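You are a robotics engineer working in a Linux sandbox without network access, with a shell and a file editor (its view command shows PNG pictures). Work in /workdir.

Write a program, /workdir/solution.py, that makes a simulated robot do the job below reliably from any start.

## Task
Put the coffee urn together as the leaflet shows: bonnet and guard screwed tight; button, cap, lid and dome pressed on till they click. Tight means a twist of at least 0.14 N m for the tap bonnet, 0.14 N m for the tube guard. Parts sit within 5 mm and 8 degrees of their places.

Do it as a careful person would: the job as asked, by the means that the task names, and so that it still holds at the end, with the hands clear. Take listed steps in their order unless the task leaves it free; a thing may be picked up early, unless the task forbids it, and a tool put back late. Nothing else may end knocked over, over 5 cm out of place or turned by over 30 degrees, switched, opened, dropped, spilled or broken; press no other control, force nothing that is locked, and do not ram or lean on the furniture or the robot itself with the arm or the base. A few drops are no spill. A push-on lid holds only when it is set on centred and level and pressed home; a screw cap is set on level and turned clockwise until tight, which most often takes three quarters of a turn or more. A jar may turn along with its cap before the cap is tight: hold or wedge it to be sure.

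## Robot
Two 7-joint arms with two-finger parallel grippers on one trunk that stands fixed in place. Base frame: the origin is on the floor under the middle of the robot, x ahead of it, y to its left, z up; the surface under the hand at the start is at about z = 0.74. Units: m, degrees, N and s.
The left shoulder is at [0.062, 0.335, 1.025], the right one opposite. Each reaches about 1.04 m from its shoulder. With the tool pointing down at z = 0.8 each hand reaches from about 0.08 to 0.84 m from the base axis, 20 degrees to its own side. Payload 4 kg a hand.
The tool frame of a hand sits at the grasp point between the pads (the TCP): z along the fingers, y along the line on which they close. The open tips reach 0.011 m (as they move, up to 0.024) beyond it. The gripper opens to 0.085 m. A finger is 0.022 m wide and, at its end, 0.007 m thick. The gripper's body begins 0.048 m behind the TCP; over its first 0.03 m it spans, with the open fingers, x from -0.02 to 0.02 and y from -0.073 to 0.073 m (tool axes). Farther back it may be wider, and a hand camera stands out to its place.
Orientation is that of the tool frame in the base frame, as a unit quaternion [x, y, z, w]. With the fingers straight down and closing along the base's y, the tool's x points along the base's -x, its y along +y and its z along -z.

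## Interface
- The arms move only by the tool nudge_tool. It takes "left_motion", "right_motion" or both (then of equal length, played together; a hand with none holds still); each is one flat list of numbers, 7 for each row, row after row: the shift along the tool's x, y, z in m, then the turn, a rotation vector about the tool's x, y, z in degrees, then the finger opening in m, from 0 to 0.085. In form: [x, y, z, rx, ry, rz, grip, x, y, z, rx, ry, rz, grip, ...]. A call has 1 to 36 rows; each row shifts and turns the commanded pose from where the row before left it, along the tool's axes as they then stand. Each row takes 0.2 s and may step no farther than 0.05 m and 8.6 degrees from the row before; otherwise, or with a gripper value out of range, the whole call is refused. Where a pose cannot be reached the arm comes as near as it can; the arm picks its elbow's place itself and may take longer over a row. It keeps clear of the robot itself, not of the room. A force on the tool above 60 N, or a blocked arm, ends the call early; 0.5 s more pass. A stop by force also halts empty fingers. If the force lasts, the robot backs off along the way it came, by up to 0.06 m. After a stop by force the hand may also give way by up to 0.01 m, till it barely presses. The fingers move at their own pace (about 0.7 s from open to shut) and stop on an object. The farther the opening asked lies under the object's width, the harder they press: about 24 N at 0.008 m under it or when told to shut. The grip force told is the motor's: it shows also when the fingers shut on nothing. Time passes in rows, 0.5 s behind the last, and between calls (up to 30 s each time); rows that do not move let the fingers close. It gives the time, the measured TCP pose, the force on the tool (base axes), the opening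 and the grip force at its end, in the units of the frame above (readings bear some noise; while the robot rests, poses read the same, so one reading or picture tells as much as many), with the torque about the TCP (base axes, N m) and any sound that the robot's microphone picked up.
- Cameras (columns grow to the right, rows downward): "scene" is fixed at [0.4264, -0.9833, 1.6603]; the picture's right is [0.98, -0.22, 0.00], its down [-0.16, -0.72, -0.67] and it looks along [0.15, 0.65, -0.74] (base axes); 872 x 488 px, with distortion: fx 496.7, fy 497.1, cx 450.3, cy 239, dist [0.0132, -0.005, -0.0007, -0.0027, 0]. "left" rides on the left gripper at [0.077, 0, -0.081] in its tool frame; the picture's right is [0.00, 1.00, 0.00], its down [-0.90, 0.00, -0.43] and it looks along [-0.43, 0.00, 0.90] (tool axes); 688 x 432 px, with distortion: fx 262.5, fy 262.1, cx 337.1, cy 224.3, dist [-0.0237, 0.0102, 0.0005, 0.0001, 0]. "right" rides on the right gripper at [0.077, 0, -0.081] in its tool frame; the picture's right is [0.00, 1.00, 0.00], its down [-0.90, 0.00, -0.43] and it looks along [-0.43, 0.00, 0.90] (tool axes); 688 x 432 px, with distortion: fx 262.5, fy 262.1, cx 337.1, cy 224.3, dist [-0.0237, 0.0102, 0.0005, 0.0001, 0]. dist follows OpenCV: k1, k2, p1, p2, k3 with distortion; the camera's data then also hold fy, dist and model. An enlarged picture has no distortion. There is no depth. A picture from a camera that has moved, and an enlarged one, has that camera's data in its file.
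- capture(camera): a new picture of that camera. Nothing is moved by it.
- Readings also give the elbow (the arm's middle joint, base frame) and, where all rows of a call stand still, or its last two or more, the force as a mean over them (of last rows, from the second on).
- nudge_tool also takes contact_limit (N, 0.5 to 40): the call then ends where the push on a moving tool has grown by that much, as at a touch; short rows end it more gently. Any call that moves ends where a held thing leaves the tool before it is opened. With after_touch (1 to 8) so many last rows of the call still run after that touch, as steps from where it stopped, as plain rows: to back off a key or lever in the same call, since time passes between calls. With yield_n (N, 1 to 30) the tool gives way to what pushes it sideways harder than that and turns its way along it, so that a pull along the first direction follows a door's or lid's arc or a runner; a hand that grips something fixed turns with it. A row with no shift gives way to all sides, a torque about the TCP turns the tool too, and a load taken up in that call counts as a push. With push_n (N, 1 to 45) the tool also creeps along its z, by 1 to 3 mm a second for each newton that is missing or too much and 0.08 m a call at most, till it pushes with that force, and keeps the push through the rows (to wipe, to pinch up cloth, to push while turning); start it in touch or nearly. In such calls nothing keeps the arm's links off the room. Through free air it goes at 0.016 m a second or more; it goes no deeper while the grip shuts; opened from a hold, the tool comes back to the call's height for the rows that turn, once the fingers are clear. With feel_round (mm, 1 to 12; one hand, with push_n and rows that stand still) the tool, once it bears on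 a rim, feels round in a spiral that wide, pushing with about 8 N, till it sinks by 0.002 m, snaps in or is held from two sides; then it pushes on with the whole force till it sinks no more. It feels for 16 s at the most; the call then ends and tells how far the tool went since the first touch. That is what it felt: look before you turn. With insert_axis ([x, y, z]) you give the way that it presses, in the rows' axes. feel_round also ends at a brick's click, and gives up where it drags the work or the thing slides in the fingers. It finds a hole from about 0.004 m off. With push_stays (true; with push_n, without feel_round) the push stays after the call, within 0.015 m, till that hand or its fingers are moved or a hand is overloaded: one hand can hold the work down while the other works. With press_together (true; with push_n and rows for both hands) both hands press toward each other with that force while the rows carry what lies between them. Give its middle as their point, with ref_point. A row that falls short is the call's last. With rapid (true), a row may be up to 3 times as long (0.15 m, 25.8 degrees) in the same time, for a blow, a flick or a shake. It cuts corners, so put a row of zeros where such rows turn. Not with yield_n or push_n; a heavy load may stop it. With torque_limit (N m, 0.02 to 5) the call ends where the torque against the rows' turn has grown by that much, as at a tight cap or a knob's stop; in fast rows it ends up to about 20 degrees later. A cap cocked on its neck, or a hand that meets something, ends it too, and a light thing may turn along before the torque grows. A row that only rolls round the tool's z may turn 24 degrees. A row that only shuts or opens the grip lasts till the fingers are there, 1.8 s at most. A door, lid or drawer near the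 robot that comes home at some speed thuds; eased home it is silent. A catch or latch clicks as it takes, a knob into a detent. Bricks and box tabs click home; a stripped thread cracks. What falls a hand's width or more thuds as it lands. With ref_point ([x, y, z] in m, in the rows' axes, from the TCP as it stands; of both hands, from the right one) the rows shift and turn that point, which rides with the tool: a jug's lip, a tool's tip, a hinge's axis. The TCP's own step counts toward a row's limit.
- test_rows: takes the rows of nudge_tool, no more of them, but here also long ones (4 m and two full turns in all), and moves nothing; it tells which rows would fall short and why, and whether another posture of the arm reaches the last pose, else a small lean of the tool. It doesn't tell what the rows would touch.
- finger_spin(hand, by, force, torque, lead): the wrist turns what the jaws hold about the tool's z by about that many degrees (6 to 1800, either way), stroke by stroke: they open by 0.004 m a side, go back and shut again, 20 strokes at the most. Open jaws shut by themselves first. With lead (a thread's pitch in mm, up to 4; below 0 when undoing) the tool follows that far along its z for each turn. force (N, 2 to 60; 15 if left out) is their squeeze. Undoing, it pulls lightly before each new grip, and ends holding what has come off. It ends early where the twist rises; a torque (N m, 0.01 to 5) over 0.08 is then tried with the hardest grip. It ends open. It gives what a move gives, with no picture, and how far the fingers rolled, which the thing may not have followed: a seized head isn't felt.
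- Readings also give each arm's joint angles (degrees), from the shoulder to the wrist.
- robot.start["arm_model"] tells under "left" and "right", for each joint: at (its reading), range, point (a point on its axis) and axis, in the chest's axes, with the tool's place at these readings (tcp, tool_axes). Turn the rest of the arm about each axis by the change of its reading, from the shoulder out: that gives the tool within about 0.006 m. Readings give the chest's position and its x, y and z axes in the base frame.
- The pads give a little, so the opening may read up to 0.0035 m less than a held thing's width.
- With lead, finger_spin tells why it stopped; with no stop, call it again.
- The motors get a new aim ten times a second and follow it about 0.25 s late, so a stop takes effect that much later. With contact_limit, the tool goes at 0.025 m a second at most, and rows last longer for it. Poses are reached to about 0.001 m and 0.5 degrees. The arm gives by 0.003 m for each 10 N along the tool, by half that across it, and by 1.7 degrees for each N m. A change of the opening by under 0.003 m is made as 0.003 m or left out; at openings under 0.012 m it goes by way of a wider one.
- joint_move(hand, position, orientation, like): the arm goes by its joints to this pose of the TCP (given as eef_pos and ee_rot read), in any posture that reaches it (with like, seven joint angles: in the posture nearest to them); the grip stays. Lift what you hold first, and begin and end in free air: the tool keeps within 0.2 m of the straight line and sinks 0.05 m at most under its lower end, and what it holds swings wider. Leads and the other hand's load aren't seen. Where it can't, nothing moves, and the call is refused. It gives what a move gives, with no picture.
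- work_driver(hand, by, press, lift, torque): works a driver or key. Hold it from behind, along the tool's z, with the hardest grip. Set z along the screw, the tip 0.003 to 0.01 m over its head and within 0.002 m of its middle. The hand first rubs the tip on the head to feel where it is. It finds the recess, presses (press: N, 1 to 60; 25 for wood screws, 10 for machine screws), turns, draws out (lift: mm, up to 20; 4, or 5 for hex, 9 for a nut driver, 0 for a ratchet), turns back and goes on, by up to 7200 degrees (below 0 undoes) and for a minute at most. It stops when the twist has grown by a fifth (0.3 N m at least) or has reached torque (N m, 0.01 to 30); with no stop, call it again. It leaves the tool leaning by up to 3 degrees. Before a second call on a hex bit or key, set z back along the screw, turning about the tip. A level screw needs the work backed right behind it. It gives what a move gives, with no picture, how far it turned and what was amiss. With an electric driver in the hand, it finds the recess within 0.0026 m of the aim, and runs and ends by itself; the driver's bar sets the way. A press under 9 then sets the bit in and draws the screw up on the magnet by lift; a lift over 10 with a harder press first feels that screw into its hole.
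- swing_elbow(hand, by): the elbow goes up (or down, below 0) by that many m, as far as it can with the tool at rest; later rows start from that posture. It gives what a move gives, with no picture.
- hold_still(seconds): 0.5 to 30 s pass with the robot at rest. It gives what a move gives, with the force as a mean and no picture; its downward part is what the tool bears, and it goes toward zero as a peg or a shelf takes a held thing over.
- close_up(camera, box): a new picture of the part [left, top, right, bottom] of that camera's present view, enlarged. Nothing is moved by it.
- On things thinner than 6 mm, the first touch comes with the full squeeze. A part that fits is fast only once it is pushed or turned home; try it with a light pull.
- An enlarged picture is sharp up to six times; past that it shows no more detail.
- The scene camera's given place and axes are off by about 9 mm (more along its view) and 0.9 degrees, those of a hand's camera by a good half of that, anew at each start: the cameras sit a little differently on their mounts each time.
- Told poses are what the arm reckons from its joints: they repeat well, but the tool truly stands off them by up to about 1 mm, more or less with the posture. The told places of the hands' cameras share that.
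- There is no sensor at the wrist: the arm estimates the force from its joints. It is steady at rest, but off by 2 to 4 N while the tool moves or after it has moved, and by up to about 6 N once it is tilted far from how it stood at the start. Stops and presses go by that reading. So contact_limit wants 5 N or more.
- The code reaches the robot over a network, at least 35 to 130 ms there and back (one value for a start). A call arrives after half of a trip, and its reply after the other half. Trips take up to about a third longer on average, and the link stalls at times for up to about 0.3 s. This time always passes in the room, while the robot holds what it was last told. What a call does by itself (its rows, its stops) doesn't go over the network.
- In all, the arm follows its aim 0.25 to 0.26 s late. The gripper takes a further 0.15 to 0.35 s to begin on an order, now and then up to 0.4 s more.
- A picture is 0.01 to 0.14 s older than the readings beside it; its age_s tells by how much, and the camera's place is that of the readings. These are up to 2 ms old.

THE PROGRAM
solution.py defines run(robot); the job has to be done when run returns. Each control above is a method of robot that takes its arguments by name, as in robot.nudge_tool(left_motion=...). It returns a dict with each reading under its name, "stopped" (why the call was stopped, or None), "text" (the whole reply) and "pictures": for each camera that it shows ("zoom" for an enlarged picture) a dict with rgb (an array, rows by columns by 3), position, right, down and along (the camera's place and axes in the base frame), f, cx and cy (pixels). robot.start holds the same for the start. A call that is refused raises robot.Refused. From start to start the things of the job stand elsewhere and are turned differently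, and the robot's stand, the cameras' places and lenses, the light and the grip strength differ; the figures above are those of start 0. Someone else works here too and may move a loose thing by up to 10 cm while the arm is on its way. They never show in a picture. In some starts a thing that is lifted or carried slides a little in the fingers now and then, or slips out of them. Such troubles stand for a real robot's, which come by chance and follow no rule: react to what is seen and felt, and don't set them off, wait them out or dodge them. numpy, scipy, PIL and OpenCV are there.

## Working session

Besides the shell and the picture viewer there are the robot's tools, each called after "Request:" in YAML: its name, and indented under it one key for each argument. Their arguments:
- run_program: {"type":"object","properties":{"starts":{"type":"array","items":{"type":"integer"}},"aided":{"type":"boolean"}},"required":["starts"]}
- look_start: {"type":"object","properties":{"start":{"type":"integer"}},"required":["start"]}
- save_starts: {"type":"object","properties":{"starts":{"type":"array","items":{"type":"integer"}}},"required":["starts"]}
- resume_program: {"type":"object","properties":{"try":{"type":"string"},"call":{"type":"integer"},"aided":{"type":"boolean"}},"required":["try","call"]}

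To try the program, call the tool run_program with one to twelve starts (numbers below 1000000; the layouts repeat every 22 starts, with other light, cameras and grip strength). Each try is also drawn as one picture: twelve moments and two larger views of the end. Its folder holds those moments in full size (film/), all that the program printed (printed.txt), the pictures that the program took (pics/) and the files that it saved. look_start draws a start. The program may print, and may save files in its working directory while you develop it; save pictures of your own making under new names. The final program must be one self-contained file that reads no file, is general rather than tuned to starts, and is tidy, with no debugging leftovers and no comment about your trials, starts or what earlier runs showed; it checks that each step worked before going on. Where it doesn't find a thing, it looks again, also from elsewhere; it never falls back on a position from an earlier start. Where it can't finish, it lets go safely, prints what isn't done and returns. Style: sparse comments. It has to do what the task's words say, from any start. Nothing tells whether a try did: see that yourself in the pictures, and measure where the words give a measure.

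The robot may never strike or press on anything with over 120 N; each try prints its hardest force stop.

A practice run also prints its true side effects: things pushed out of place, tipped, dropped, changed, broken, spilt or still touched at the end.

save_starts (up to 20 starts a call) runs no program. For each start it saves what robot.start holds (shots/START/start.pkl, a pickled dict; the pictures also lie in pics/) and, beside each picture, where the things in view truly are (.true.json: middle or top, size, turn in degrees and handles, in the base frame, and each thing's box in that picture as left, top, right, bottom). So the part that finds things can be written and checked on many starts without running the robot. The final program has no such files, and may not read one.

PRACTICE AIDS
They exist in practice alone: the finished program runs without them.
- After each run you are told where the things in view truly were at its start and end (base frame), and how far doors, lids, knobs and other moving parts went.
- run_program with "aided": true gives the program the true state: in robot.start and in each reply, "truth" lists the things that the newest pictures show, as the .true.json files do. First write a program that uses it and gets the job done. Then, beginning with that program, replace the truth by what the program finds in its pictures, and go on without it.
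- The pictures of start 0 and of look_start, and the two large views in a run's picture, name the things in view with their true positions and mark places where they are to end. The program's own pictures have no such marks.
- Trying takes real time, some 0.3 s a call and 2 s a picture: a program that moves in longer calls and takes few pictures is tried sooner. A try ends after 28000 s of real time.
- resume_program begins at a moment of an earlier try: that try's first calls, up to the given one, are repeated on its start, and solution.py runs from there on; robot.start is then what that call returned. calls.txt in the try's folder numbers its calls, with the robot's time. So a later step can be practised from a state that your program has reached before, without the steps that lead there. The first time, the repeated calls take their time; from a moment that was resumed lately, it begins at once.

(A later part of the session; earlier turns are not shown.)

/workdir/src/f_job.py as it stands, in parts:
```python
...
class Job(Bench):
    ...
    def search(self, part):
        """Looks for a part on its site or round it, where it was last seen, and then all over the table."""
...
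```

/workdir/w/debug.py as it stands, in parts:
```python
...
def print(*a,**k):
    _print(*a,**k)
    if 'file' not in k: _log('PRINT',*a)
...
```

```bash
cd /workdir && cat src/c_vision.py
```

```text
# ---------------------------------------------------------------- vision

# Centre and spread of log(R/G), log(B/G) and log(G), each relative to the table's.
COLOURS = {
    'table': [(0, 0, -0.2), (0.05, 0.07, 0.9)],
    'steel': [(0.18, 0.14, 0.2), (0.055, 0.15, 0.9)],
    'black': [(0.16, 0.14, -1.7), (0.14, 0.22, 1.0)],
    'red': [(1.2, 0.05, -0.7), (0.55, 0.25, 1.2)],
    'orange': [(0.58, -0.8, -0.1), (0.09, 0.45, 0.8)],
    'gold': [(0.36, -1.1, -0.4), (0.1, 0.6, 1.3)],
    'wood': [(0.37, -0.22, -0.2), (0.08, 0.14, 0.8)],
    'blue': [(-0.03, 0.2, 0), (0.07, 0.08, 0.7)],
}
SHADE = {name: index for index, name in enumerate(COLOURS)}


def widened(values, cells):
    return cv2.dilate(np.float32(values), np.ones((2 * int(cells + 0.5) + 1,) * 2, np.uint8))


class View:
    """A picture from a hand's camera, or the prospect of one when rgb is None."""

    def __init__(self, arm, lens, position, axes, opening, rgb=None):
        self.arm, self.rgb, self.told = arm, rgb, (lens['position'], lens['axes'])
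        self.f, self.middle, self.size = lens['f'], np.array([lens['cx'], lens['cy']]) - 0.5, lens['size']
        self.remount()
        self.open = np.zeros(self.size[::-1], np.uint8)
        self.open[4:-4, 4:-4] = 1
        margin = 1.2 * MM if arm.calibrated else 7 * MM
        for low, high in hand_boxes(opening)[:14]:
            self.cover(position + grid(*zip(low - margin, high + margin)) @ axes.T)

    def remount(self):
        position, axes = self.told
        self.eye, self.axes = position + axes @ self.arm.mount[:3], axes @ turn(self.arm.mount[3:])

    def project(self, points):
        seen = (points - self.eye) @ self.axes
        return self.f * seen[..., :2] / np.maximum(seen[..., 2:], 0.005) + self.middle

    def cover(self, points):
        corners = np.int32(np.clip(self.project(points), -20000, 20000))
        cv2.fillConvexPoly(self.open, cv2.convexHull(corners), 0)

    def pixels(self, points):
        spots = np.clip(self.project(points) + 0.5, 0, np.array(self.size) - 1).astype(np.int32)
        return spots[..., 1], spots[..., 0]

    def scale(self, point):
        """Metres per pixel."""
        return max((point - self.eye) @ self.axes[:, 2], 0.03) / self.f

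    @cached_property
    def shades(self):
        """For each of the colours, how well each pixel matches it."""
        light = np.log(cv2.GaussianBlur(self.rgb.astype(np.float32), (0, 0), 0.7) + 4)
        hue = np.dstack([light[..., 0] - light[..., 1], light[..., 2] - light[..., 1], light[..., 1]])
        green = (hue[..., 0] < -0.05) & (hue[..., 1] < -0.1) & (hue[..., 2] > 4)
        hue -= np.median(hue[green], 0) if green.mean() > 0.02 else np.float32([-0.14, -0.23, 5])
        misfit = [np.maximum.reduce([np.abs(channel - m) / s for channel, m, s in zip(cv2.split(hue), *colour)])
                  for colour in COLOURS.values()]
        return np.exp(-2 * np.maximum(np.array(misfit) - 0.8, 0) ** 2).astype(np.float16)

    @cached_property
    def slopes(self):
        lab = cv2.cvtColor(self.rgb.astype(np.float32) / 255, cv2.COLOR_RGB2Lab) * np.float32([1, 1.5, 1.5])
        lab = cv2.GaussianBlur(lab, (0, 0), 0.9)
        return cv2.Sobel(lab, -1, 1, 0) / 8, cv2.Sobel(lab, -1, 0, 1) / 8

    @cached_property
    def grain(self):
        """The direction of edges, as doubled angles, whatever their strength."""
        x, y = self.slopes
        xx, xy, yy = (x * x).sum(2), (x * y).sum(2), (y * y).sum(2)
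        return cv2.GaussianBlur(np.dstack([xx - yy, 2 * xy]) / (xx + yy + 2)[..., None], (0, 0), 1.3)

    def outline(self, things, others=(), spacing=5):
        """The visible edge points of things, their image normals, and the share that is visible."""
        step = spacing * self.scale(things[0].centre)
        points, tangents, own = [], [], 0
        for thing in things:
            p, t = thing.outline(self.eye, step)
            keep = np.ones(len(p), bool)
            for other in things:
                if other is not thing:
                    keep &= ~other.hides(p + unit(self.eye - p) * MM, self.eye)
            points.append(p[keep])
            tangents.append(t[keep])
        points, tangents = np.vstack(points), np.vstack(tangents)
        keep = self.open[self.pixels(points)] > 0
        sight = unit(things[0].centre - self.eye)
        for other in others:
            if norm(np.cross(other.centre - self.eye, sight)) < other.extent + things[0].extent:
                keep &= ~other.hides(points + unit(self.eye - points) * MM, self.eye)
        points, tangents = points[keep], tangents[keep]
        along = unit(self.project(points + tangents * 1e-4) - self.project(points))
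        return points, along[:, ::-1] * [1, -1], keep.mean()

    def edges(self, spots, normals, window):
        """The offset to the likeliest edge along each normal, in pixels, and its weight."""
        steps = np.arange(-window - 0.5, window + 0.6, 0.5)
        line = np.float32(spots[:, None] + normals[:, None] * steps[:, None])
        x, y = (cv2.remap(s, line, None, cv2.INTER_CUBIC, borderMode=cv2.BORDER_REPLICATE) for s in self.slopes)
        nx, ny = normals[:, None, :1], normals[:, None, 1:]
        across, along = norm(x * nx + y * ny), norm(x * ny - y * nx)[:, 1:-1]
        before, peak, after = across[:, :-2], across[:, 1:-1], across[:, 2:]
        merit = (peak > before) * (peak >= after) * (peak > 2 * along) * (peak > 0.6) * peak / (peak + 3)
        best = np.arange(len(spots)), (merit * np.exp(-(steps[1:-1] / window) ** 2)).argmax(1)
        before, peak, after = before[best], peak[best], after[best]
        offset = steps[1:-1][best[1]] + 0.25 * (before - after) / np.minimum(before - 2 * peak + after, -1e-9)
        return np.where(merit[best] > 0, offset, 0), (merit[best] > 0) * peak / (peak + 1.5)

    def agreement(self, spots, normals):
        """For each placing of an outline, how well it lies on edges of the right direction."""
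        nx, ny = normals.T
        grain = cv2.remap(self.grain, np.float32(spots), None, cv2.INTER_LINEAR)
        return np.float32((grain[..., 0] * (nx * nx - ny * ny) + grain[..., 1] * 2 * nx * ny).mean(1))

    def likely_shifts(self, points, normals, reach, count):
        """Image shifts, within reach, that lay an outline on the edges; and how well."""
        radius = max(2, int(reach / self.scale(points.mean(0))))
        steps = np.arange(-radius, radius + 1, 1 + radius // 35)
        shifts, thin = grid(steps, steps), slice(None, None, 1 + len(points) // 200)
        score = self.agreement(self.project(points[thin]) + shifts[:, None], normals[thin])
        peaks = np.flatnonzero(score == widened(score.reshape(len(steps), -1), 2).ravel())
        return shifts[peaks[np.argsort(-score[peaks])[:count]]], score.max()

    def pull(self, points, normals):
        """How far each point's image moves along its normal per metre that the point moves."""
        seen = (points - self.eye) @ self.axes
        inward = -(normals * seen[:, :2]).sum(1) / seen[:, 2]
        return np.c_[normals, inward] @ self.axes.T * self.f / seen[:, 2:]


def robust_solve(slopes, offsets, weights, drift, tolerance):
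    """A step, in units of each unknown's prior spread, that outliers do not sway."""
    step, w = np.zeros(len(drift)), weights
    for _ in range(6):
        step = np.linalg.solve(slopes.T @ (slopes * w[:, None]) + np.eye(len(drift)), slopes.T @ (offsets * w) - drift)
        w = weights / (1 + ((offsets - slopes @ step) / tolerance) ** 2)
    return step


def play(sideways, upward, spin=0.0):
    """The freedom of a thing that keeps its lean."""
    return np.diag([sideways, sideways, upward, 0, 0, spin])[[0, 1, 2, 5]]


def fit(view, things, freedom, others=(), reach=0.0, pivot=None):
    """Copies of things, moved together onto the picture's edges, and the quality of that fit.

    Each row of freedom is a shift and a turn about the pivot, as large as its expected spread.
    """
    freedom, pivot = np.array(freedom, float), things[0].centre if pivot is None else pivot
    points, normals, _ = view.outline(things, others)
    if len(points) < 12:
        return things, 0.0
    size = view.scale(things[0].centre)
    tolerance = 0.5 + 0.15 * MM / size

    def moved(amount):
        motion = amount @ freedom
        return [thing.turned(pivot, motion[3:], motion[:3]) for thing in things]

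    def slopes(p, n):
        pull = view.pull(p, n)
        return np.c_[pull, np.cross(p - pivot, pull)] @ freedom.T

    starts = [np.zeros(len(freedom))]
    for shift in view.likely_shifts(points, normals, reach, 3)[0] if reach else ():
        weights = np.full(len(points), 20 / len(points))
        starts.append(robust_solve(slopes(points, normals), normals @ shift, weights, starts[0], 10))
    best = things, 0.0
    for amount in starts:
        for window in (5, 4, 3, 2, 2):
            p, n, _ = view.outline(moved(amount), others)
            if len(p) < max(12, len(points) / 3):
                break
            offsets, weights = view.edges(view.project(p), n, window)
            quality = (weights * np.exp(-(offsets / (1.5 * tolerance)) ** 2)).mean()
            weights = weights * 20 / len(p) / tolerance ** 2
            amount = amount + robust_solve(slopes(p, n), offsets, weights, amount, tolerance)
        else:
            if quality > best[1] + 0.01:
                best = moved(amount), quality
    return best


def support(view, thing, quality, others):
    """A fit's quality, weighed by how much of an outline it has to show for it."""
    return (quality - 0.2) * np.sqrt(len(view.outline([thing], others)[0]))


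def best_fit(view, guesses, freedom, others, reach, pivot=None):
    """The best fit that any of the ten likeliest guesses at one thing leads to."""
    def promise(guess):
        points, normals, _ = view.outline([guess], others)
        return view.likely_shifts(points, normals, reach, 1)[1] if len(points) > 11 else -1

    fits = [fit(view, [guess], freedom, others, reach, pivot) for guess in sorted(guesses, key=promise)[-10:]]
    return max(((thing, quality) for (thing,), quality in fits), key=lambda result: support(view, *result, others))


def calibrate(arms, views, things):
    """Adjusts the cameras' mounts and the things' places so that all views agree."""
    spread = np.r_[np.tile([4 * MM] * 3 + [0.008] * 3, len(arms)), [10 * MM] * 2 * len(things)]
    drift = np.zeros(len(spread))
    for window in (None, None, 3, 2.5, 2, 2):
        slopes, offsets, weights = [], [], []
        for view, (index, thing) in product(views, enumerate(things)):
            if not view.open[view.pixels(thing.centre)]:
                continue
            points, normals, share = view.outline([thing], spacing=3)
            if share < 0.7 or len(points) < 12:
                continue
            if window:
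                offset, weight = view.edges(view.project(points), normals, window)
            else:
                reach = 0.005 if drift.any() else 0.013
                offset, weight = normals @ view.likely_shifts(points, normals, reach, 1)[0][0], np.ones(len(points))
            pull, slope = view.pull(points, normals), np.zeros((len(points), len(spread)))
            camera, own = 6 * arms.index(view.arm), 6 * len(arms) + 2 * index
            slope[:, camera:camera + 3] = -pull @ view.axes
            slope[:, camera + 3:camera + 6] = -np.cross(points - view.eye, pull) @ view.axes
            slope[:, own:own + 2] = pull[:, :2]
            slopes.append(slope * spread)
            offsets.append(offset)
            weights.append(weight * 12 / len(points))
        if not slopes:
            raise Setback('the parts are not to be seen')
        step = robust_solve(np.vstack(slopes), np.concatenate(offsets), np.concatenate(weights), drift,
                            0.6 if window else 1.5)
        drift += step
        change = step * spread
        for arm, motion in zip(arms, change[:6 * len(arms)].reshape(-1, 6)):
            arm.mount, arm.calibrated = arm.mount + motion, True
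        for thing, motion in zip(things, change[6 * len(arms):].reshape(-1, 2)):
            thing.base = thing.base + np.r_[motion, 0]
        for view in views:
            view.remount()


def colour_match(views, points, colour):
    """The mean match to a colour of each set of points, over the views that show them."""
    total, count = 0, 3.0
    for view in views:
        rows, columns = view.pixels(points)
        shown = view.open[rows, columns]
        total = total + (view.shades[SHADE[colour], rows, columns] * shown).sum(-1, dtype=np.float32)
        count = count + shown.sum(-1)
    return total / count


def likeness(view, shape, axis, bases):
    """How much the picture looks like the shape, alone on the table, at each base; and if it is in view."""
    axes = axes_along(axis)
    toward = unit(view.eye - bases - axis * shape.height / 2)
    points, normals = (v @ axes.T for v in shape.surface(90))
    facing = toward @ normals.T
    weight = np.maximum(facing, 0)
    if shape.colour == 'steel':
        weight *= np.where(2 * facing * normals[:, 2] > toward[:, 2:], 1, 0.15)  # else it mirrors the table
    rows, columns = view.pixels(bases[:, None] + points)
    shown = weight * view.open[rows, columns]
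    inside = (shown * view.shades[SHADE[shape.colour], rows, columns]).sum(1) / (shown.sum(1) + 1e-6)
    visible = shown.sum(1) > 0.7 * weight.sum(1)
    points, normals = (v @ axes.T for v in shape.halo(2 * MM + 1.5 * view.scale(bases.mean(0))))
    rows, columns = view.pixels(bases[:, None] + points)
    shown = np.exp(-(toward @ normals.T / 0.25) ** 2) * view.open[rows, columns]
    around = np.maximum(view.shades[0, rows, columns], 0.4 * (1 - view.shades[SHADE[shape.colour], rows, columns]))
    return inside * ((shown * around).sum(1) / (shown.sum(1) + 1e-6)) ** 2, visible


def edge_match(views, thing, slack, reach=0.0):
    """How well a thing's outline meets the edges in views that agree within slack, and its best place within reach."""
    step = 1.2 * MM + reach / 25
    steps = np.arange(-int((reach + slack) / step), int((reach + slack) / step) + 1) * step
    shifts, loose, exact, count = grid(steps, steps, [0]), 0, 0, 0.5
    for view in views:
        if view.open[view.pixels(thing.centre)] or thing.shape is BODY:
            points, normals, share = view.outline([thing], spacing=3)
            if share > (0.2 if thing.shape is BODY else 0.6) and len(points) > 11:
                thin = slice(None, None, 1 + len(points) // 150)
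                score = view.agreement(view.project(points[thin] + shifts[:, None]), normals[thin])
                loose += np.maximum(widened(score.reshape(len(steps), -1), slack / step).ravel(), 0)
                exact, count = exact + score, count + 1
    if count < 1:
        return 0.0, thing
    best = np.argmax((loose + 0.4 * exact) * (norm(shifts) <= reach))
    return loose[best] / count, Thing(thing.shape, thing.base + shifts[best], thing.axis)


def scan(views, part, area, slack, known):
    """The best guesses at where a part stands or lies in an area, as (score, thing)."""
    shape, leans = part.shape, part.likely_leans
    step = np.clip(shape.radius / 5, 3 * MM, 6 * MM)
    xs, ys = np.arange(area[0], area[1], step), np.arange(area[2], area[3], step)
    cells = grid(xs, ys, [TABLE])
    anchor = shape.surface(60)[0][:, 2].mean()

    def spread(values, by):
        return widened(values.reshape(len(xs), -1), by / step).ravel()

    vacant = np.all([thing.distance(cells + UP * 6 * MM) > shape.radius / 2 for thing in known], 0)
    guesses = []
    for lean in leans:
        centres = cells + UP * (shape.rest(lean) + anchor * np.cos(np.radians(lean)))
        trust = 0.5 ** sum(norm((cells - place)[:, :2]) < 0.04 for place in part.missed_at[1:])
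        if lean == 0 and not part.stands:
            holder = cells[:, None] + heading(np.arange(0, 360, 90.0)) * 0.016 + UP * HOLDER.height
            centres, trust = centres + UP * 0.005, trust * (0.5 + 3 * colour_match(views, holder, 'wood'))
        hint = spread(colour_match(views, centres[:, None], shape.colour), slack + shape.radius / 2) * vacant
        seeds = np.argsort(-hint)[:min(4000, (hint > 0.08).sum())]
        for yaw in range(0, 360, 15 if shape.height > 0.04 else 30) if 0 < lean < 180 else (0,):
            axis = leaning(yaw, lean)
            bases, total, count = centres - axis * anchor, 0, np.full(len(cells), 0.7)
            for view in views:
                some = seeds[view.open[view.pixels(centres[seeds])] > 0]
                if len(some):
                    score, shown = np.zeros(len(cells)), np.zeros(len(cells), bool)
                    score[some], shown[some] = likeness(view, shape, axis, bases[some])
                    total = total + (0.7 * spread(score * shown, slack) + 0.3 * score) * shown
                    count += shown
            score = total / count * trust
            for _ in range(4 if 0 < lean < 180 else 12):
                best = score.argmax()
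                guesses.append((score[best], Thing(shape, bases[best], axis)))
                score[norm(cells - cells[best]) < shape.radius + 0.015] = 0
    guesses = sorted(guesses, key=lambda guess: -guess[0])[:8 + 8 * len(leans)]
    reach = 0.6 * shape.radius
    guesses = [(score, *edge_match(views, thing, slack, reach)) for score, thing in guesses if score > 0.05]
    return sorted(((score * match, thing) for score, match, thing in guesses), key=lambda guess: -guess[0])


def find_table(views):
    """The table's top as (near, far, right, left)."""
    xs, ys = np.arange(0.2, 1.3, 0.005), np.arange(-1.1, 0.9, 0.005)
    cells = np.c_[grid(xs, ys), np.full(len(xs) * len(ys), TABLE)]
    green = np.uint8(colour_match(views, cells[:, None], 'table') > 0.2).reshape(len(xs), -1)
    _, labels, sizes, _ = cv2.connectedComponentsWithStats(cv2.morphologyEx(green, cv2.MORPH_OPEN, np.ones((7, 7))))
    if len(sizes) < 2:
        raise Setback('the table is not in view')
    top = cells[labels.ravel() == 1 + sizes[1:, cv2.CC_STAT_AREA].argmax()]
    return np.percentile(top[:, :2], [0.5, 99.5], axis=0).T.ravel()


def find_urn(views, area, inside):
    """The urn's foot, from its black base, the colour inside it and its rim."""
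    feet = grid(np.arange(area[0] + 0.06, area[1] - 0.06, 0.005), np.arange(area[2], area[3], 0.005), [TABLE])
    ring = heading(np.arange(0, 360, 15.0))
    dark = (colour_match(views, feet[:, None] + ring[::3] * 0.065 + UP * 0.02, 'black')
            * colour_match(views, feet[:, None] + ring[::3] * 0.055 + UP * 0.205, inside))
    keep = np.argsort(-dark)[:3000]
    feet, score, count = feet[keep], 0, 20.0
    for view in views:
        rim = feet[:, None] + ring * 0.07 + UP * 0.205
        along = unit(view.project(rim + np.cross(UP, ring) * 1e-4) - view.project(rim))
        rows, columns = view.pixels(rim)
        grain, shown = cv2.GaussianBlur(view.grain, (0, 0), 4)[rows, columns], view.open[rows, columns]
        match = grain[..., 0] * (along[..., 1] ** 2 - along[..., 0] ** 2) - grain[..., 1] * 2 * along.prod(-1)
        score, count = score + (match * shown).sum(1), count + shown.sum(1)
    score = score / count * np.sqrt(dark[keep])
    if score.max() < 0.08:
        raise Setback('the urn is not to be seen')
    return edge_match(views, Thing(BODY, feet[score.argmax()]), 0.004, 0.025)[1].base


def tap_bearing(views, foot, tops):
    """The bearing of the tap, from the handles, the pipe and the topmost thing at each site on the pipe."""
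    yaws = np.arange(0.0, 360)
    ahead, side = heading(yaws)[:, None], heading(yaws + 90)[:, None]
    pad = grid([-0.013, 0, 0.013], [-0.097, -0.085, 0.085, 0.097])
    score = colour_match(views, foot + ahead * pad[:, :1] + side * pad[:, 1:] + UP * 0.168, 'black')
    score += colour_match(views, foot + ahead * np.linspace(0.13, 0.18, 8)[:, None] + UP * 0.087, 'steel')
    for site, top in tops.items():
        ring = heading(np.arange(0, 360, 60.0)) * 0.005 + UP * (top.base[2] - TABLE + top.shape.height - 0.006)
        score += colour_match(views, foot + ahead * SITES[site] + ring, top.shape.colour)

    def edges(out):
        things = [Thing(top.shape, foot + out * SITES[site] + UP * (top.base[2] - TABLE)) for site, top in tops.items()]
        things.append(Thing(PIPE, foot + out * 0.07 + UP * 0.087, out))
        return sum(edge_match(views, thing, 0.009)[0] for thing in things)

    return yaws[(score * np.repeat([edges(out) for out in heading(yaws[::4] + 1.5)], 4)).argmax()]


def find_leaflet(views, area):
    """The leaflet, from the notch that its foot makes in what the views show of the table."""
    xs, ys, reach = np.arange(*area[:2], 0.004), np.arange(*area[2:], 0.004), np.arange(-62, 63) * 0.004
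    cells, best = grid(xs, ys, [TABLE]), (0.5, None)
    bare = np.max([(view.shades[SHADE['table']] * view.open)[view.pixels(cells)] for view in views], 0)
    for yaw in range(-40, 41, 2):
        ahead, side, _ = (grid(reach, reach, [0]) @ turn(UP * np.radians(yaw))).T
        outside = np.maximum(0.004 - ahead, np.abs(side) - Leaflet.WIDTH / 2)
        kernel = (np.sign(outside) * (np.abs(outside) < 0.02) * (ahead < 0.06)).reshape(len(reach), -1)
        score = cv2.filter2D(np.float32(bare).reshape(len(xs), -1), -1, kernel / (kernel > 0).sum(),
                             borderType=cv2.BORDER_CONSTANT).ravel() * (cells[:, 0] < area[1] - 0.15)
        if score.max() > best[0]:
            best = score.max(), Leaflet(cells[score.argmax()], yaw)
    if best[1] is None:
        raise Setback('the leaflet is not to be seen')
    return best[1]
```

Request:
run_program:
  starts: [40,49,50,51,52,53,54,55]
  aided: true

```text
start 40: the program ran to its end; ended at 866 s after 553 calls; force stops 0; side effects: none; picture: runs/027_start40/film.png
truly, at the start (base frame, m): urn body middle [0.63, -0.15, 0.842], turned -90.0 degrees; tap plunger middle [0.518, -0.45, 0.765], turned -5.0 degrees; sight tube middle [0.716, -0.397, 0.787], turned -117.0 degrees; pump stem middle [0.613, -0.369, 0.804], turned -93.0 degrees; spacer sleeve middle [0.754, -0.322, 0.75], turned 34.0 degrees; coffee basket middle [0.73, 0.061, 0.76], turned -173.0 degrees; spreader plate middle [0.759, 0.246, 0.749], turned -78.0 degrees; tap bonnet middle [0.597, -0.292, 0.747], turned -49.0 degrees; tap button middle [0.567, -0.541, 0.749], turned -140.0 degrees; tube guard middle [0.45, -0.514, 0.752], turned 153.0 degrees; guard cap middle [0.709, -0.507, 0.747],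 turned 149.0 degrees; urn lid middle [0.503, 0.104, 0.76], turned -31.0 degrees; lid dome middle [0.437, -0.247, 0.754], turned -5.0 degrees; tube holder middle [0.716, -0.397, 0.751], turned -117.0 degrees
truly, at the end (base frame, m): urn body middle [0.627, -0.151, 0.842], turned -93.0 degrees; tap plunger middle [0.508, -0.145, 0.843], turned 44.0 degrees; sight tube middle [0.569, -0.149, 0.878], turned -108.0 degrees; pump stem middle [0.68, -0.153, 0.872], turned -118.0 degrees; coffee basket middle [0.68, -0.153, 0.901], turned -172.0 degrees; spreader plate middle [0.681, -0.153, 0.93], turned -48.0 degrees; tap bonnet middle [0.508, -0.145, 0.843], turned 12.0 degrees; tap button middle [0.508, -0.145, 0.867], turned -97.0 degrees; tube guard middle [0.568, -0.148, 0.88], turned -87.0 degrees; guard cap middle [0.568, -0.148, 0.924], turned -176.0 degrees; urn lid middle [0.68, -0.154, 0.958], turned -89.0 degrees; lid dome middle [0.68, -0.154, 0.983], turned 103.0 degrees
Trying again: the spreader slipped out of the fingers.
Trying again: the spreader slipped out of the fingers.
The urn is together.
calls 553, robot time 866, cpu 55, mem 389 MB

start 49: the program ran to its end; ended at 907 s after 594 calls; force stops 0; side effects: none; picture: runs/027_start49/film.png
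truly, at the start (base frame, m): urn body middle [0.62, -0.09, 0.842], turned 94.0 degrees; tap plunger middle [0.542, -0.329, 0.765], turned 26.0 degrees; sight tube middle [0.542, -0.409, 0.787], turned -93.0 degrees; pump stem middle [0.406, -0.103, 0.804], turned -109.0 degrees; spacer sleeve middle [0.684, -0.4, 0.75], turned 133.0 degrees; coffee basket middle [0.63, 0.135, 0.76], turned -122.0 degrees; spreader plate middle [0.666, 0.332, 0.749], turned 14.0 degrees; tap bonnet middle [0.475, -0.258, 0.747], turned 10.0 degrees; tap button middle [0.681, -0.477, 0.749], turned 141.0 degrees; tube guard middle [0.646, -0.344, 0.752], turned -95.0 degrees; guard cap middle [0.416, -0.196, 0.747], turned -68.0 degrees; urn lid middle [0.414, 0.317, 0.76], turned 141.0 degrees; lid dome middle [0.435, 0.057, 0.754], turned -10.0 degrees; tube holder middle [0.542, -0.409, 0.751], turned -93.0 degrees
truly, at the end (base frame, m): urn body middle [0.622, -0.088, 0.842], turned 93.0 degrees; tap plunger middle [0.741, -0.081, 0.843], turned -24.0 degrees; sight tube middle [0.681, -0.085, 0.878], turned -18.0 degrees; pump stem middle [0.568, -0.091, 0.872], turned -135.0 degrees; spacer sleeve middle [0.568, -0.092, 0.871], turned -46.0 degrees; coffee basket middle [0.568, -0.091, 0.901], turned 162.0 degrees; spreader plate middle [0.568, -0.091, 0.93], turned -61.0 degrees; tap bonnet middle [0.741, -0.081, 0.843], turned -85.0 degrees; tap button middle [0.741, -0.081, 0.867], turned 144.0 degrees; tube guard middle [0.681, -0.085, 0.88], turned -126.0 degrees; guard cap middle [0.681, -0.085, 0.924], turned -172.0 degrees; urn lid middle [0.569, -0.091, 0.958], turned -149.0 degrees; lid dome middle [0.569, -0.091, 0.983], turned -31.0 degrees; tube holder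 middle [0.542, -0.41, 0.751], turned -93.0 degrees
Trying again: the sleeve slipped out of the fingers.
Trying again: the sleeve slipped out of the fingers.
The urn is together.
calls 594, robot time 907, cpu 61, mem 384 MB

start 50: the program ran to its end; ended at 794 s after 497 calls; force stops 0; side effects: none; picture: runs/027_start50/film.png
truly, at the start (base frame, m): urn body middle [0.62, -0.262, 0.842], turned -96.0 degrees; tap plunger middle [0.493, -0.434, 0.765], turned -37.0 degrees; sight tube middle [0.683, -0.552, 0.787], turned -106.0 degrees; pump stem middle [0.441, -0.387, 0.804], turned 98.0 degrees; spacer sleeve middle [0.412, -0.288, 0.75], turned 168.0 degrees; coffee basket middle [0.612, -0.031, 0.76], turned -78.0 degrees; spreader plate middle [0.635, 0.173, 0.749], turned -52.0 degrees; tap bonnet middle [0.644, -0.624, 0.747], turned -172.0 degrees; tap button middle [0.729, -0.48, 0.749], turned -160.0 degrees; tube guard middle [0.49, -0.677, 0.752], turned 124.0 degrees; guard cap middle [0.567, -0.527, 0.747], turned -72.0 degrees; urn lid middle [0.455, 0.188, 0.76], turned 86.0 degrees; lid dome middle [0.377, -0.069, 0.754], turned -177.0 degrees; tube holder middle [0.683, -0.552, 0.751], turned -106.0 degrees
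truly, at the end (base frame, m): urn body middle [0.616, -0.264, 0.842], turned -100.0 degrees; tap plunger middle [0.5, -0.245, 0.843], turned 6.0 degrees; sight tube middle [0.559, -0.255, 0.878], turned -93.0 degrees; pump stem middle [0.669, -0.273, 0.872], turned 38.0 degrees; spacer sleeve middle [0.669, -0.273, 0.871], turned 98.0 degrees; coffee basket middle [0.669, -0.273, 0.901], turned -104.0 degrees; spreader plate middle [0.668, -0.273, 0.93], turned -107.0 degrees; tap bonnet middle [0.499, -0.245, 0.843], turned -113.0 degrees; tap button middle [0.5, -0.245, 0.867], turned -92.0 degrees; tube guard middle [0.559, -0.255, 0.88], turned 101.0 degrees; guard cap middle [0.559, -0.255, 0.924], turned -43.0 degrees; urn lid middle [0.669, -0.273, 0.958], turned 39.0 degrees; lid dome middle [0.669, -0.273, 0.983], turned 43.0 degrees
Trying again: the bonnet is not where it was.
The urn is together.
calls 497, robot time 794, cpu 49, mem 387 MB

start 51: the program ran to its end; ended at 853 s after 562 calls; force stops 0; side effects: none; picture: runs/027_start51/film.png
truly, at the start (base frame, m): urn body middle [0.691, -0.149, 0.842], turned -93.0 degrees; tap plunger middle [0.578, -0.415, 0.765], turned 136.0 degrees; sight tube middle [0.605, -0.497, 0.787], turned -55.0 degrees; pump stem middle [0.504, -0.196, 0.804], turned -146.0 degrees; spacer sleeve middle [0.687, -0.341, 0.75], turned 5.0 degrees; coffee basket middle [0.748, 0.088, 0.76], turned -114.0 degrees; spreader plate middle [0.742, 0.275, 0.749], turned 47.0 degrees; tap bonnet middle [0.493, -0.377, 0.747], turned -151.0 degrees; tap button middle [0.444, -0.216, 0.749], turned 87.0 degrees; tube guard middle [0.451, -0.503, 0.752], turned 20.0 degrees; guard cap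 middle [0.696, -0.437, 0.747], turned -154.0 degrees; urn lid middle [0.495, 0.234, 0.76], turned -85.0 degrees; lid dome middle [0.623, 0.013, 0.754], turned 101.0 degrees; tube holder middle [0.605, -0.497, 0.751], turned -55.0 degrees
truly, at the end (base frame, m): urn body middle [0.688, -0.15, 0.842], turned -95.0 degrees; tap plunger middle [0.57, -0.139, 0.843], turned 178.0 degrees; sight tube middle [0.63, -0.145, 0.878], turned -36.0 degrees; pump stem middle [0.742, -0.155, 0.872], turned -89.0 degrees; spacer sleeve middle [0.742, -0.154, 0.871], turned -40.0 degrees; coffee basket middle [0.742, -0.154, 0.901], turned -131.0 degrees; spreader plate middle [0.741, -0.154, 0.93], turned 54.0 degrees; tap bonnet middle [0.57, -0.139, 0.843], turned -112.0 degrees; tap button middle [0.57, -0.139, 0.867], turned 120.0 degrees; tube guard middle [0.63, -0.145, 0.88], turned 120.0 degrees; guard cap middle [0.63, -0.145, 0.924], turned -126.0 degrees; urn lid middle [0.741, -0.155, 0.958], turned -152.0 degrees; lid dome middle [0.741, -0.155, 0.983], turned 129.0 degrees; tube holder middle [0.605, -0.497, 0.751], turned -55.0 degrees
The urn is together.
calls 562, robot time 853, cpu 48, mem 381 MB

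start 52: the program ran to its end; ended at 852 s after 561 calls; force stops 0; side effects: none; picture: runs/027_start52/film.png
truly, at the start (base frame, m): urn body middle [0.623, -0.081, 0.842], turned -98.0 degrees; tap plunger middle [0.494, 0.108, 0.765], turned 49.0 degrees; sight tube middle [0.607, -0.352, 0.787], turned -92.0 degrees; pump stem middle [0.782, -0.393, 0.804], turned 174.0 degrees; spacer sleeve middle [0.588, -0.449, 0.75], turned -82.0 degrees; coffee basket middle [0.715, 0.138, 0.76], turned 104.0 degrees; spreader plate middle [0.801, 0.346, 0.749], turned -133.0 degrees; tap bonnet middle [0.547, -0.303, 0.747], turned -88.0 degrees; tap button middle [0.695, -0.49, 0.749], turned 148.0 degrees; tube guard middle [0.712, -0.313, 0.752], turned 27.0 degrees; guard cap middle [0.435, -0.12, 0.747], turned -23.0 degrees; urn lid middle [0.474, 0.322, 0.76], turned 130.0 degrees; lid dome middle [0.426, 0.064, 0.754], turned -39.0 degrees; tube holder middle [0.607, -0.352, 0.751], turned -92.0 degrees
truly, at the end (base frame, m): urn body middle [0.618, -0.081, 0.842], turned -99.0 degrees; tap plunger middle [0.501, -0.062, 0.843], turned 36.0 degrees; sight tube middle [0.561, -0.071, 0.878], turned -101.0 degrees; pump stem middle [0.671, -0.089, 0.872], turned -160.0 degrees; spacer sleeve middle [0.671, -0.09, 0.871], turned 18.0 degrees; coffee basket middle [0.671, -0.09, 0.901], turned 130.0 degrees; spreader plate middle [0.671, -0.089, 0.93], turned 166.0 degrees; tap bonnet middle [0.501, -0.062, 0.843], turned -69.0 degrees; tap button middle [0.501, -0.062, 0.867], turned -161.0 degrees; tube guard middle [0.56, -0.072, 0.88], turned -77.0 degrees; guard cap middle [0.56, -0.072, 0.924], turned 6.0 degrees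; urn lid middle [0.671, -0.089, 0.958], turned 171.0 degrees; lid dome middle [0.671, -0.089, 0.983], turned -140.0 degrees; tube holder middle [0.607, -0.352, 0.751], turned -92.0 degrees
Trying again: the guard slipped out of the fingers.
The urn is together.
calls 561, robot time 852, cpu 57, mem 385 MB

start 53: the program ran to its end; ended at 784 s after 509 calls; force stops 0; side effects: none; picture: runs/027_start53/film.png
truly, at the start (base frame, m): urn body middle [0.577, -0.069, 0.842], turned -91.0 degrees; tap plunger middle [0.562, -0.28, 0.765], turned 13.0 degrees; sight tube middle [0.712, -0.381, 0.787], turned -99.0 degrees; pump stem middle [0.541, -0.232, 0.804], turned 98.0 degrees; spacer sleeve middle [0.554, -0.362, 0.75], turned -168.0 degrees; coffee basket middle [0.718, 0.155, 0.76], turned 89.0 degrees; spreader plate middle [0.654, 0.317, 0.749], turned 38.0 degrees; tap bonnet middle [0.426, -0.297, 0.747], turned -70.0 degrees; tap button middle [0.443, -0.35, 0.749], turned 10.0 degrees; tube guard middle [0.492, -0.477, 0.752], turned -56.0 degrees; guard cap middle [0.628, -0.326, 0.747], turned 20.0 degrees; urn lid middle [0.428, 0.271, 0.76], turned 52.0 degrees; lid dome middle [0.398, 0.072, 0.754], turned -94.0 degrees; tube holder middle [0.712, -0.381, 0.751], turned -99.0 degrees
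truly, at the end (base frame, m): urn body middle [0.571, -0.073, 0.842], turned -94.0 degrees; tap plunger middle [0.453, -0.065, 0.843], turned 70.0 degrees; sight tube middle [0.513, -0.069, 0.878], turned -96.0 degrees; pump stem middle [0.625, -0.077, 0.872], turned 65.0 degrees; spacer sleeve middle [0.625, -0.076, 0.871], turned -141.0 degrees; coffee basket middle [0.625, -0.077, 0.901], turned 23.0 degrees; spreader plate middle [0.625, -0.077, 0.93], turned 64.0 degrees; tap bonnet middle [0.453, -0.065, 0.843], turned -45.0 degrees; tap button middle [0.453, -0.065, 0.867], turned 60.0 degrees; tube guard middle [0.513, -0.069, 0.88], turned 117.0 degrees; guard cap middle [0.513, -0.069, 0.924], turned 50.0 degrees; urn lid middle [0.624, -0.077, 0.958], turned -49.0 degrees; lid dome middle [0.624, -0.077, 0.983], turned 165.0 degrees
The urn is together.
calls 509, robot time 784, cpu 45, mem 383 MB

start 54: the program ran to its end; ended at 877 s after 576 calls; force stops 0; side effects: none; picture: runs/027_start54/film.png
truly, at the start (base frame, m): urn body middle [0.638, -0.055, 0.842], turned 92.0 degrees; tap plunger middle [0.475, -0.459, 0.765], turned -60.0 degrees; sight tube middle [0.616, -0.309, 0.787], turned -123.0 degrees; pump stem middle [0.567, -0.212, 0.804], turned -30.0 degrees; spacer sleeve middle [0.693, -0.238, 0.75], turned 69.0 degrees; coffee basket middle [0.856, 0.152, 0.76], turned -6.0 degrees; spreader plate middle [0.779, 0.396, 0.749], turned -36.0 degrees; tap bonnet middle [0.445, -0.36, 0.747], turned 153.0 degrees; tap button middle [0.792, -0.482, 0.749], turned -81.0 degrees; tube guard middle [0.656, -0.417, 0.752], turned 86.0 degrees; guard cap middle [0.588, -0.535, 0.747], turned -85.0 degrees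; urn lid middle [0.508, 0.225, 0.76], turned 46.0 degrees; lid dome middle [0.416, -0.008, 0.754], turned 56.0 degrees; tube holder middle [0.616, -0.309, 0.751], turned -123.0 degrees
truly, at the end (base frame, m): urn body middle [0.64, -0.05, 0.842], turned 91.0 degrees; tap plunger middle [0.759, -0.048, 0.843], turned 51.0 degrees; sight tube middle [0.699, -0.049, 0.878], turned -161.0 degrees; pump stem middle [0.587, -0.051, 0.872], turned -46.0 degrees; coffee basket middle [0.588, -0.051, 0.901], turned -29.0 degrees; spreader plate middle [0.587, -0.051, 0.93], turned -77.0 degrees; tap bonnet middle [0.759, -0.048, 0.843], turned -91.0 degrees; tap button middle [0.759, -0.048, 0.867], turned -79.0 degrees; tube guard middle [0.699, -0.049, 0.88], turned 160.0 degrees; guard cap middle [0.699, -0.049, 0.924], turned -100.0 degrees; urn lid middle [0.587, -0.051, 0.958], turned 114.0 degrees; lid dome middle [0.587, -0.051, 0.983], turned 42.0 degrees; tube holder middle [0.616, -0.309, 0.751], turned -123.0 degrees
The urn is together.
calls 576, robot time 877, cpu 45, mem 376 MB

start 55: the program ran to its end; ended at 860 s after 569 calls; force stops 0; side effects: none; picture: runs/027_start55/film.png
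truly, at the start (base frame, m): urn body middle [0.63, -0.2, 0.842], turned -90.0 degrees; tap plunger middle [0.453, -0.048, 0.765], turned -1.0 degrees; sight tube middle [0.673, -0.476, 0.787], turned -104.0 degrees; pump stem middle [0.516, -0.402, 0.804], turned -66.0 degrees; spacer sleeve middle [0.411, -0.519, 0.75], turned -166.0 degrees; coffee basket middle [0.78, -0.01, 0.76], turned -106.0 degrees; spreader plate middle [0.754, 0.174, 0.749], turned -143.0 degrees; tap bonnet middle [0.6, -0.523, 0.747], turned 112.0 degrees; tap button middle [0.524, -0.559, 0.749], turned -53.0 degrees; tube guard middle [0.597, -0.368, 0.752], turned 112.0 degrees; guard cap middle [0.538, -0.671, 0.747], turned 144.0 degrees; urn lid middle [0.555, 0.185, 0.76], turned -79.0 degrees; lid dome middle [0.452, -0.332, 0.754], turned 56.0 degrees
truly, at the end (base frame, m): urn body middle [0.626, -0.205, 0.842], turned -96.0 degrees; tap plunger middle [0.508, -0.192, 0.843], turned -11.0 degrees; sight tube middle [0.568, -0.199, 0.878], turned -92.0 degrees; pump stem middle [0.68, -0.21, 0.872], turned -105.0 degrees; spacer sleeve middle [0.68, -0.21, 0.871], turned -31.0 degrees; coffee basket middle [0.68, -0.21, 0.901], turned -119.0 degrees; spreader plate middle [0.679, -0.21, 0.93], turned 156.0 degrees; tap bonnet middle [0.508, -0.192, 0.843], turned 159.0 degrees; tap button middle [0.508, -0.192, 0.867], turned -19.0 degrees; tube guard middle [0.568, -0.198, 0.88], turned 46.0 degrees; guard cap middle [0.568, -0.198, 0.924], turned -165.0 degrees; urn lid middle [0.679, -0.21, 0.958], turned -114.0 degrees; lid dome middle [0.679, -0.21, 0.983], turned -39.0 degrees; tube holder middle [0.673, -0.476, 0.751], turned -104.0 degrees
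Trying again: the button is not where it was.
The urn is together.
calls 569, robot time 860, cpu 52, mem 391 MB
```

```bash
cd /workdir && awk '/> tighten/{f=1} f{print} /< install/{if(f) exit}' runs/027_start50/log.txt | cut -c1-190 | head -70; ls runs/027_start50; cat runs/027_start50/printed.txt | head
```

```text
97 t149 > tighten bonnet
98 t151     . r  6  [ 501.8 -249.9  170.9] [63.   2.5] F [ 2.6 -0.6  0.5] Tz-0.03 T7-0.05 w43.2  q-3,27,-17 
99 t153     . r  6  [ 502.6 -249.7  166.3] [100.8   5.1] F [ 0.9 -0.6  1.2] Tz0.00 T7+0.01 w43.2  q-12,30,-28 
99 t153 > sight right tap
100 t153   fit fits/012_bonnet_sight q0.50 shift [-1.9  0.7  0.8] turn 0.0
100 t153 < sight urn err [-0.9  2.9] 0.6 cpu0.2
101 t154     . r  1  [ 499.8 -249.8  156.1] [100.9   5.1] F [ 1.6 -0.4  1.6] Tz0.06 T7+0.05 w43.2   
102 t155     . r  2  [ 501.1 -249.1  156.5] [100.9   5.1] F [ 1.8 -1.9  0.7] Tz0.15 T7+0.14 w43.2   
103 t156     . r  2  [ 501.1 -249.   156.9] [100.9   5.1] F [ 2.2 -0.9  0.3] Tz-0.03 T7-0.04 w43.2   
104 t157     . r  2  [ 500.8 -249.8  157. ] [100.9   5.1] F [ 2.3 -0.4  0.7] Tz-0.03 T7-0.05 w43.2   
105 t158     . r  2  [ 501.1 -249.2  156.5] [100.9   5.1] F [1.2 0.2 0.9] Tz0.16 T7+0.16 w43.2   
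106 t160     . r  7 c6 [ 500.6 -250.1  126.5] [100.9   5.1] F [ 1.3  0.  -0.4] Tz0.08 T7+0.07 w43.2   
107 t161     . r  1  [ 500.6 -250.   126.5] [100.9   5.1] F [ 1.3  0.  -0.4] Tz0.08 T7+0.06 w43.2   
108 t162     . r  1  [ 501.1 -250.   126.8] [100.9   5.1] F [3.  0.3 0. ] Tz0.14 T7+0.11 w32.8   
109 t168     . r  25 t0.4 [ 500.9 -247.9  126. ] [-86.9   4.9] F [ 4.3 -2.7 -1.2] Tz-0.07 T7-0.06 w32.8   
110 t169     . r  1  [ 500.8 -247.8  126. ] [-86.7   4.9] F [ 2.3 -1.6 -0.6] Tz0.00 T7+0.02 w42.9   
111 t174     . r  25  [ 500.2 -249.1  127.2] [100.8   4.9] F [1.8 0.7 1. ] Tz-0.06 T7-0.07 w42.9  q-11,34,-27 
112 t176     . r  1  [ 501.  -249.3  127.4] [100.6   4.9] F [1.9 0.9 1.1] Tz-0.07 T7-0.07 w32.5   
113 t185     . r  25 t0.4 [ 499.9 -248.1  126.5] [-86.9   4.9] F [ 1.6  0.3 -0.4] Tz-0.09 T7-0.07 w32.5   
114 t186     . r  1  [ 499.9 -248.1  126.6] [-86.9   4.9] F [ 1.9  0.3 -0.5] Tz-0.12 T7-0.10 w42.4   
115 t191     . r  25  [ 500.2 -249.7  127.8] [100.9   5.1] F [ 1.6 -2.2 -1.1] Tz0.10 T7+0.09 w42.4  q-11,34,-27 
116 t193     . r  1  [ 500.3 -249.9  128. ] [100.8   5. ] F [ 1.  -2.6 -1.1] Tz0.10 T7+0.09 w32.8   
117 t198     . r  25 t0.4 [ 500.2 -248.3  127.4] [-86.8   5.1] F [ 1.1 -1.5 -0.8] Tz0.14 T7+0.15 w32.5   
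118 t200     . r  1  [ 500.3 -248.   127.8] [-86.8   5. ] F [ 1.8  0.  -1.2] Tz-0.04 T7-0.02 w42.4   
119 t205     . r  25  [ 500.  -249.8  128.6] [100.8   5.1] F [ 1.7 -0.1  0.8] Tz-0.10 T7-0.11 w42.4  q-11,33,-26 
120 t206     . r  2  [ 500.1 -248.7  127.5] [100.8   5.1] F [1.3 0.2 0.4] Tz-0.07 T7-0.07 w42.4   
121 t208     . r  1  [ 500.5 -249.7  127.4] [100.8   5.1] F [-1.6 -0.6  1.1] Tz0.01 T7+0.00 w32.8   
122 t214     . r  25 t0.4 [ 500.1 -247.9  126.8] [-86.8   4.8] F [ 1.5 -1.4  1. ] Tz-0.08 T7-0.05 w32.8   
123 t215     . r  1  [ 500.1 -247.9  126.8] [-86.8   4.8] F [ 1.6 -1.2  1.1] Tz-0.09 T7-0.07 w42.9   
124 t220     . r  25  [ 501.  -249.4  128.3] [100.6   5. ] F [ 0.9 -1.4 -0.1] Tz0.00 T7-0.01 w42.9  q-10,33,-26 
125 t222     . r  1  [ 500.3 -249.3  128.4] [100.6   4.9] F [-0.9 -3.4  0.4] Tz0.01 T7+0.00 w32.8   
126 t229     . r  25 t0.4 [ 500.  -247.9  127.7] [-86.8   5. ] F [ 1.7 -0.5 -0.8] Tz0.02 T7+0.03 w32.8   
127 t230     . r  1  [ 500.  -247.9  127.7] [-86.8   5. ] F [ 1.6 -0.7 -0.9] Tz0.02 T7+0.03 w42.4   
128 t236     . r  25  [ 500.4 -249.5  129. ] [100.6   4.9] F [ 1.3 -0.2  0.6] Tz0.10 T7+0.07 w42.4  q-10,33,-25 
129 t237     . r  1  [ 500.2 -249.5  129. ] [100.6   5. ] F [-0.2 -2.3  1.1] Tz0.05 T7+0.02 w32.0   
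130 t241     . r  15 t0.4 [ 499.1 -248.4  128.5] [-11.8   5. ] F [ 1.9 -1.1  1. ] Tz-0.02 T7-0.04 w32.0   
131 t242     . r  1  [ 499.1 -248.4  128.5] [-11.8   5. ] F [ 2.2 -1.3  0.5] Tz-0.01 T7-0.03 w42.9   
132 t243     . r  3  [ 499.5 -248.8  129.2] [7.9 5.1] F [ 2.1 -0.9  1.4] Tz-0.09 T7-0.10 w42.9   
133 t245     . r  1  [ 499.4 -248.8  129.2] [7.8 5.1] F [ 2.2 -0.9  1.2] Tz-0.09 T7-0.11 w32.8   
134 t246     . r  4 t0.4 [ 499.4 -248.7  129.1] [-8.4  5.1] F [ 2.2 -1.3  0.4] Tz-0.13 T7-0.16 w32.8   stopped in row 3 (right hand): the torque grew by the amount asked; the commanded pose 
135 t247     . r  1  [ 499.5 -248.7  129.2] [-8.2  5.1] F [ 2.4 -1.5  0.3] Tz0.08 T7+0.04 w42.9   
136 t249     . r  3  [ 500.  -248.7  127.3] [8.7 5. ] F [0.6 0.3 0.6] Tz0.21 T7+0.21 w42.9   
137 t250     . r  1  [ 500.1 -248.6  127.4] [8.7 5.2] F [0.6 0.3 0.7] Tz0.19 T7+0.18 w31.7   
138 t252     . r  4 t0.4 [ 500.9 -245.8  127.3] [-7.8  5.2] F [-0.5 -0.1 -0.3] Tz-0.17 T7-0.18 w32.0   stopped in row 4 (right hand): the torque grew by the amount asked; the commanded pose 
139 t253     . r  1  [ 500.9 -245.8  127.3] [-7.8  5.2] F [-0.1 -0.2 -0.3] Tz-0.07 T7-0.08 w42.9   
140 t254     . r  3  [ 499.6 -248.2  127.1] [8.1 5.2] F [ 0.9 -0.4  0.6] Tz0.20 T7+0.19 w42.9   
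141 t256     . r  1  [ 499.2 -247.5  127.4] [8.3 4.9] F [0.  2.  0.6] Tz0.30 T7+0.27 w32.8   
142 t257     . r  4 t0.4 [ 500.6 -247.4  127.3] [-7.5  4.9] F [ 2.7 -2.3  2.3] Tz-0.01 T7-0.03 w32.5   stopped in row 4 (right hand): the torque grew by the amount asked; the commanded pose 
143 t259     . r  1  [ 500.  -245.9  127.2] [-7.   4.9] F [ 1.7 -0.6  2.5] Tz0.13 T7+0.12 w43.2   
144 t260     . r  3  [ 498.9 -247.5  127.4] [8.4 5.1] F [ 0.9 -1.7  1.4] Tz0.31 T7+0.28 w43.2   
145 t261     . r  2  [ 499.4 -248.4  126.3] [8.3 5. ] F [ 1.3 -0.9  1.1] Tz0.21 T7+0.19 w43.2   
146 t263     . r  1  [ 499.2 -248.2  126.4] [8.4 5.1] F [ 1.2 -0.9  0.9] Tz0.27 T7+0.25 w32.5   
147 t264     . r  4 t0.4 [ 499.2 -246.   126.9] [-6.4  5. ] F [-0.7 -0.5  1.5] Tz-0.01 T7-0.01 w31.7   stopped in row 3 (right hand): the torque grew by the amount asked; the commanded pose 
148 t265     . r  1  [ 499.2 -246.   126.9] [-5.9  5. ] F [-0.4 -0.5  0.7] Tz0.03 T7+0.03 w42.9   
149 t266     . r  1  [ 499.3 -246.   127. ] [-5.9  5. ] F [-0.4 -0.5  0.8] Tz0.02 T7+0.02 w42.9   
150 t267     . r  3  [ 500.  -247.   156.7] [-6.  5.] F [1.  0.2 0.2] Tz0.01 T7+0.00 w42.9   
151 t268     . r  1  [ 500.9 -247.3  156.5] [-6.   4.9] F [ 0.9 -0.1  0.4] Tz-0.03 T7-0.04 w42.9   
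151 t268 > sight right tap
152 t268   fit fits/013_bonnet_sight q0.55 shift [ 1.8  1.7 -0.1] turn 0.0
152 t268 < sight urn err [2.1 7.5] 3.0 cpu0.2
152 t268 > inspect right bonnet 
153 t269     . r  1  [ 501.2 -247.7  161.3] [-6.  5.] F [1.4 0.1 1. ] Tz-0.09 T7-0.10 w42.9   
154 t269   fit fits/014_bonnet_inspect q0.66 shift [0.9 0.2 1.2] turn 0.0
154 t269 < inspect err [ 1.2 -0.6  1.2] tilt 0.0/0 cpu0.1
154 t269 < install STATE 154 cpu3.1
calls.txt
film
film.png
fits
log.txt
pics
printed.txt
solution.py
state_154.pkl
state_173.pkl
state_191.pkl
state_299.pkl
state_327.pkl
state_35.pkl
state_355.pkl
state_379.pkl
state_407.pkl
state_429.pkl
state_466.pkl
state_495.pkl
state_58.pkl
wide.pkl
Trying again: the bonnet is not where it was.
The urn is together.
calls 497, robot time 794, cpu 49, mem 387 MB
```

```bash
cd /workdir && cat > w/tq.py <<'EOF'
import sys,glob,re
for f in sorted(sum([glob.glob('/workdir/runs/%s_*/log.txt'%a) for a in sys.argv[1:]],[])):
    out=[];cur=None;prev=None
    for l in open(f):
        if '> tighten' in l: cur=[l.split()[3][:5]]; out.append(cur)
        elif '> inspect' in l: cur=None
        elif cur is not None and 'T7' in l:
            t=float(re.search(r'T7([-+.\d]+)',l).group(1))
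            if ' t0.4' in l:
                n=int(re.search(r'\. [lr]  (\d+)',l).group(1))
                cur.append(('%d'%n if n>4 else '')+('S' if 'torque grew' in l else '-' if n<=4 else '')+('(%.0f)'%(100*(prev-t)) if n<=4 else ''))
            prev=t
    print(f.split('/')[-2][4:],' | '.join(' '.join(c[:1]+c[-5:]) for c in out))
EOF
python3 w/tq.py 025 026 027
```

```text
start29 tight 15 -(-30) S(-5) S(-5) S(18) | tight 15 -(-11) -(-31) S(0) -(-23)
start31 tight 15 -(-33) S(-2) S(19) S(-1) | tight 15 -(-27) -(-29) -(-32) S(6)
start32 tight 14 -(21) S(0) S(6) S(-9) | tight 10 -(-14) -(-6) S(-1) -(-14) | tight tight | tight tight S(13) -(-18) -(-12) S(12)
start35 tight 15 S(0) S(21) S(-9) S(10) | tight 15 -(-20) -(-17) S(3) S(2)
start36 tight 15 S(-18) S(13) S(-1) S(5) | tight tight | tight tight | tight tight | tight tight | tight tight S(15) S(23) S(-4) S(-7) | tight tight S(12) S(12) S(12) S(26) | tight 15 -(-21) S(-2) -(14) S(-2)
start37 tight 15 -(-29) S(17) S(-4) S(10) | tight 20 -(-19) S(11) -(-10) -(-2)
start38 tight 15 -(-31) S(15) S(25) S(4) | tight 11 -(-23) -(-24) S(21) S(14)
start39 tight -(-6) -(9) -(-26) -(-38) -(-13) | tight 5 -(-9) S(-9) -(-5) -(-20)
start40 
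start41 tight 20 -(-33) S(8) S(7) S(2) | tight 15 -(-13) -(-14) -(-5) S(0)
start44 tight -(-4) S(-7) S(9) S(-22) S(-19) | tight 15 -(-10) -(-4) S(20) -(-1)
start45 tight 15 -(-9) -(6) S(18) S(9) | tight 24 -(-5) -(-25) -(-8) -(-12)
start46 tight 15 -(-17) S(27) S(2) S(8) | tight 15 S(-13) -(-40) S(21) S(-4)
start47 tight 15 -(-29) S(24) S(16) S(-2) | tight 15 -(-27) S(-5) S(-1) S(9)
start48 tight 15 S(-16) S(-15) S(2) S(-3) | tight 15 -(7) S(-2) S(16) S(6)
start49 tight 14 -(-9) -(18) S(-10) -(21) | tight 15 -(25) -(-2) -(-13) -(9)
start40 tight 15 -(-10) S(6) S(4) S(-32) | tight 20 -(-35) -(-29) -(-21) -(-12)
start49 tight 14 -(-23) S(-10) S(0) S(1) | tight 15 -(-2) -(-7) -(-15) -(-8)
start50 tight 15 S(5) S(36) S(30) S(26) | tight 15 -(-8) -(-13) -(-26) S(9)
start51 tight 15 -(-15) S(5) S(13) S(6) | tight 15 -(-14) -(-34) -(-33) S(0)
start52 tight 15 -(-40) S(14) S(-8) S(4) | tight 15 -(-14) -(-12) -(-13) -(-18)
start53 tight 15 -(-10) S(7) S(0) S(-2) | tight 15 -(-36) -(-4) S(-9) -(-12)
start54 tight 14 -(-18) S(28) S(18) S(19) | tight 10 -(-13) -(14) S(24) S(15)
start55 tight 15 -(-19) S(27) S(12) S(15) | tight 20 -(-22) S(15) S(11) -(0)
```

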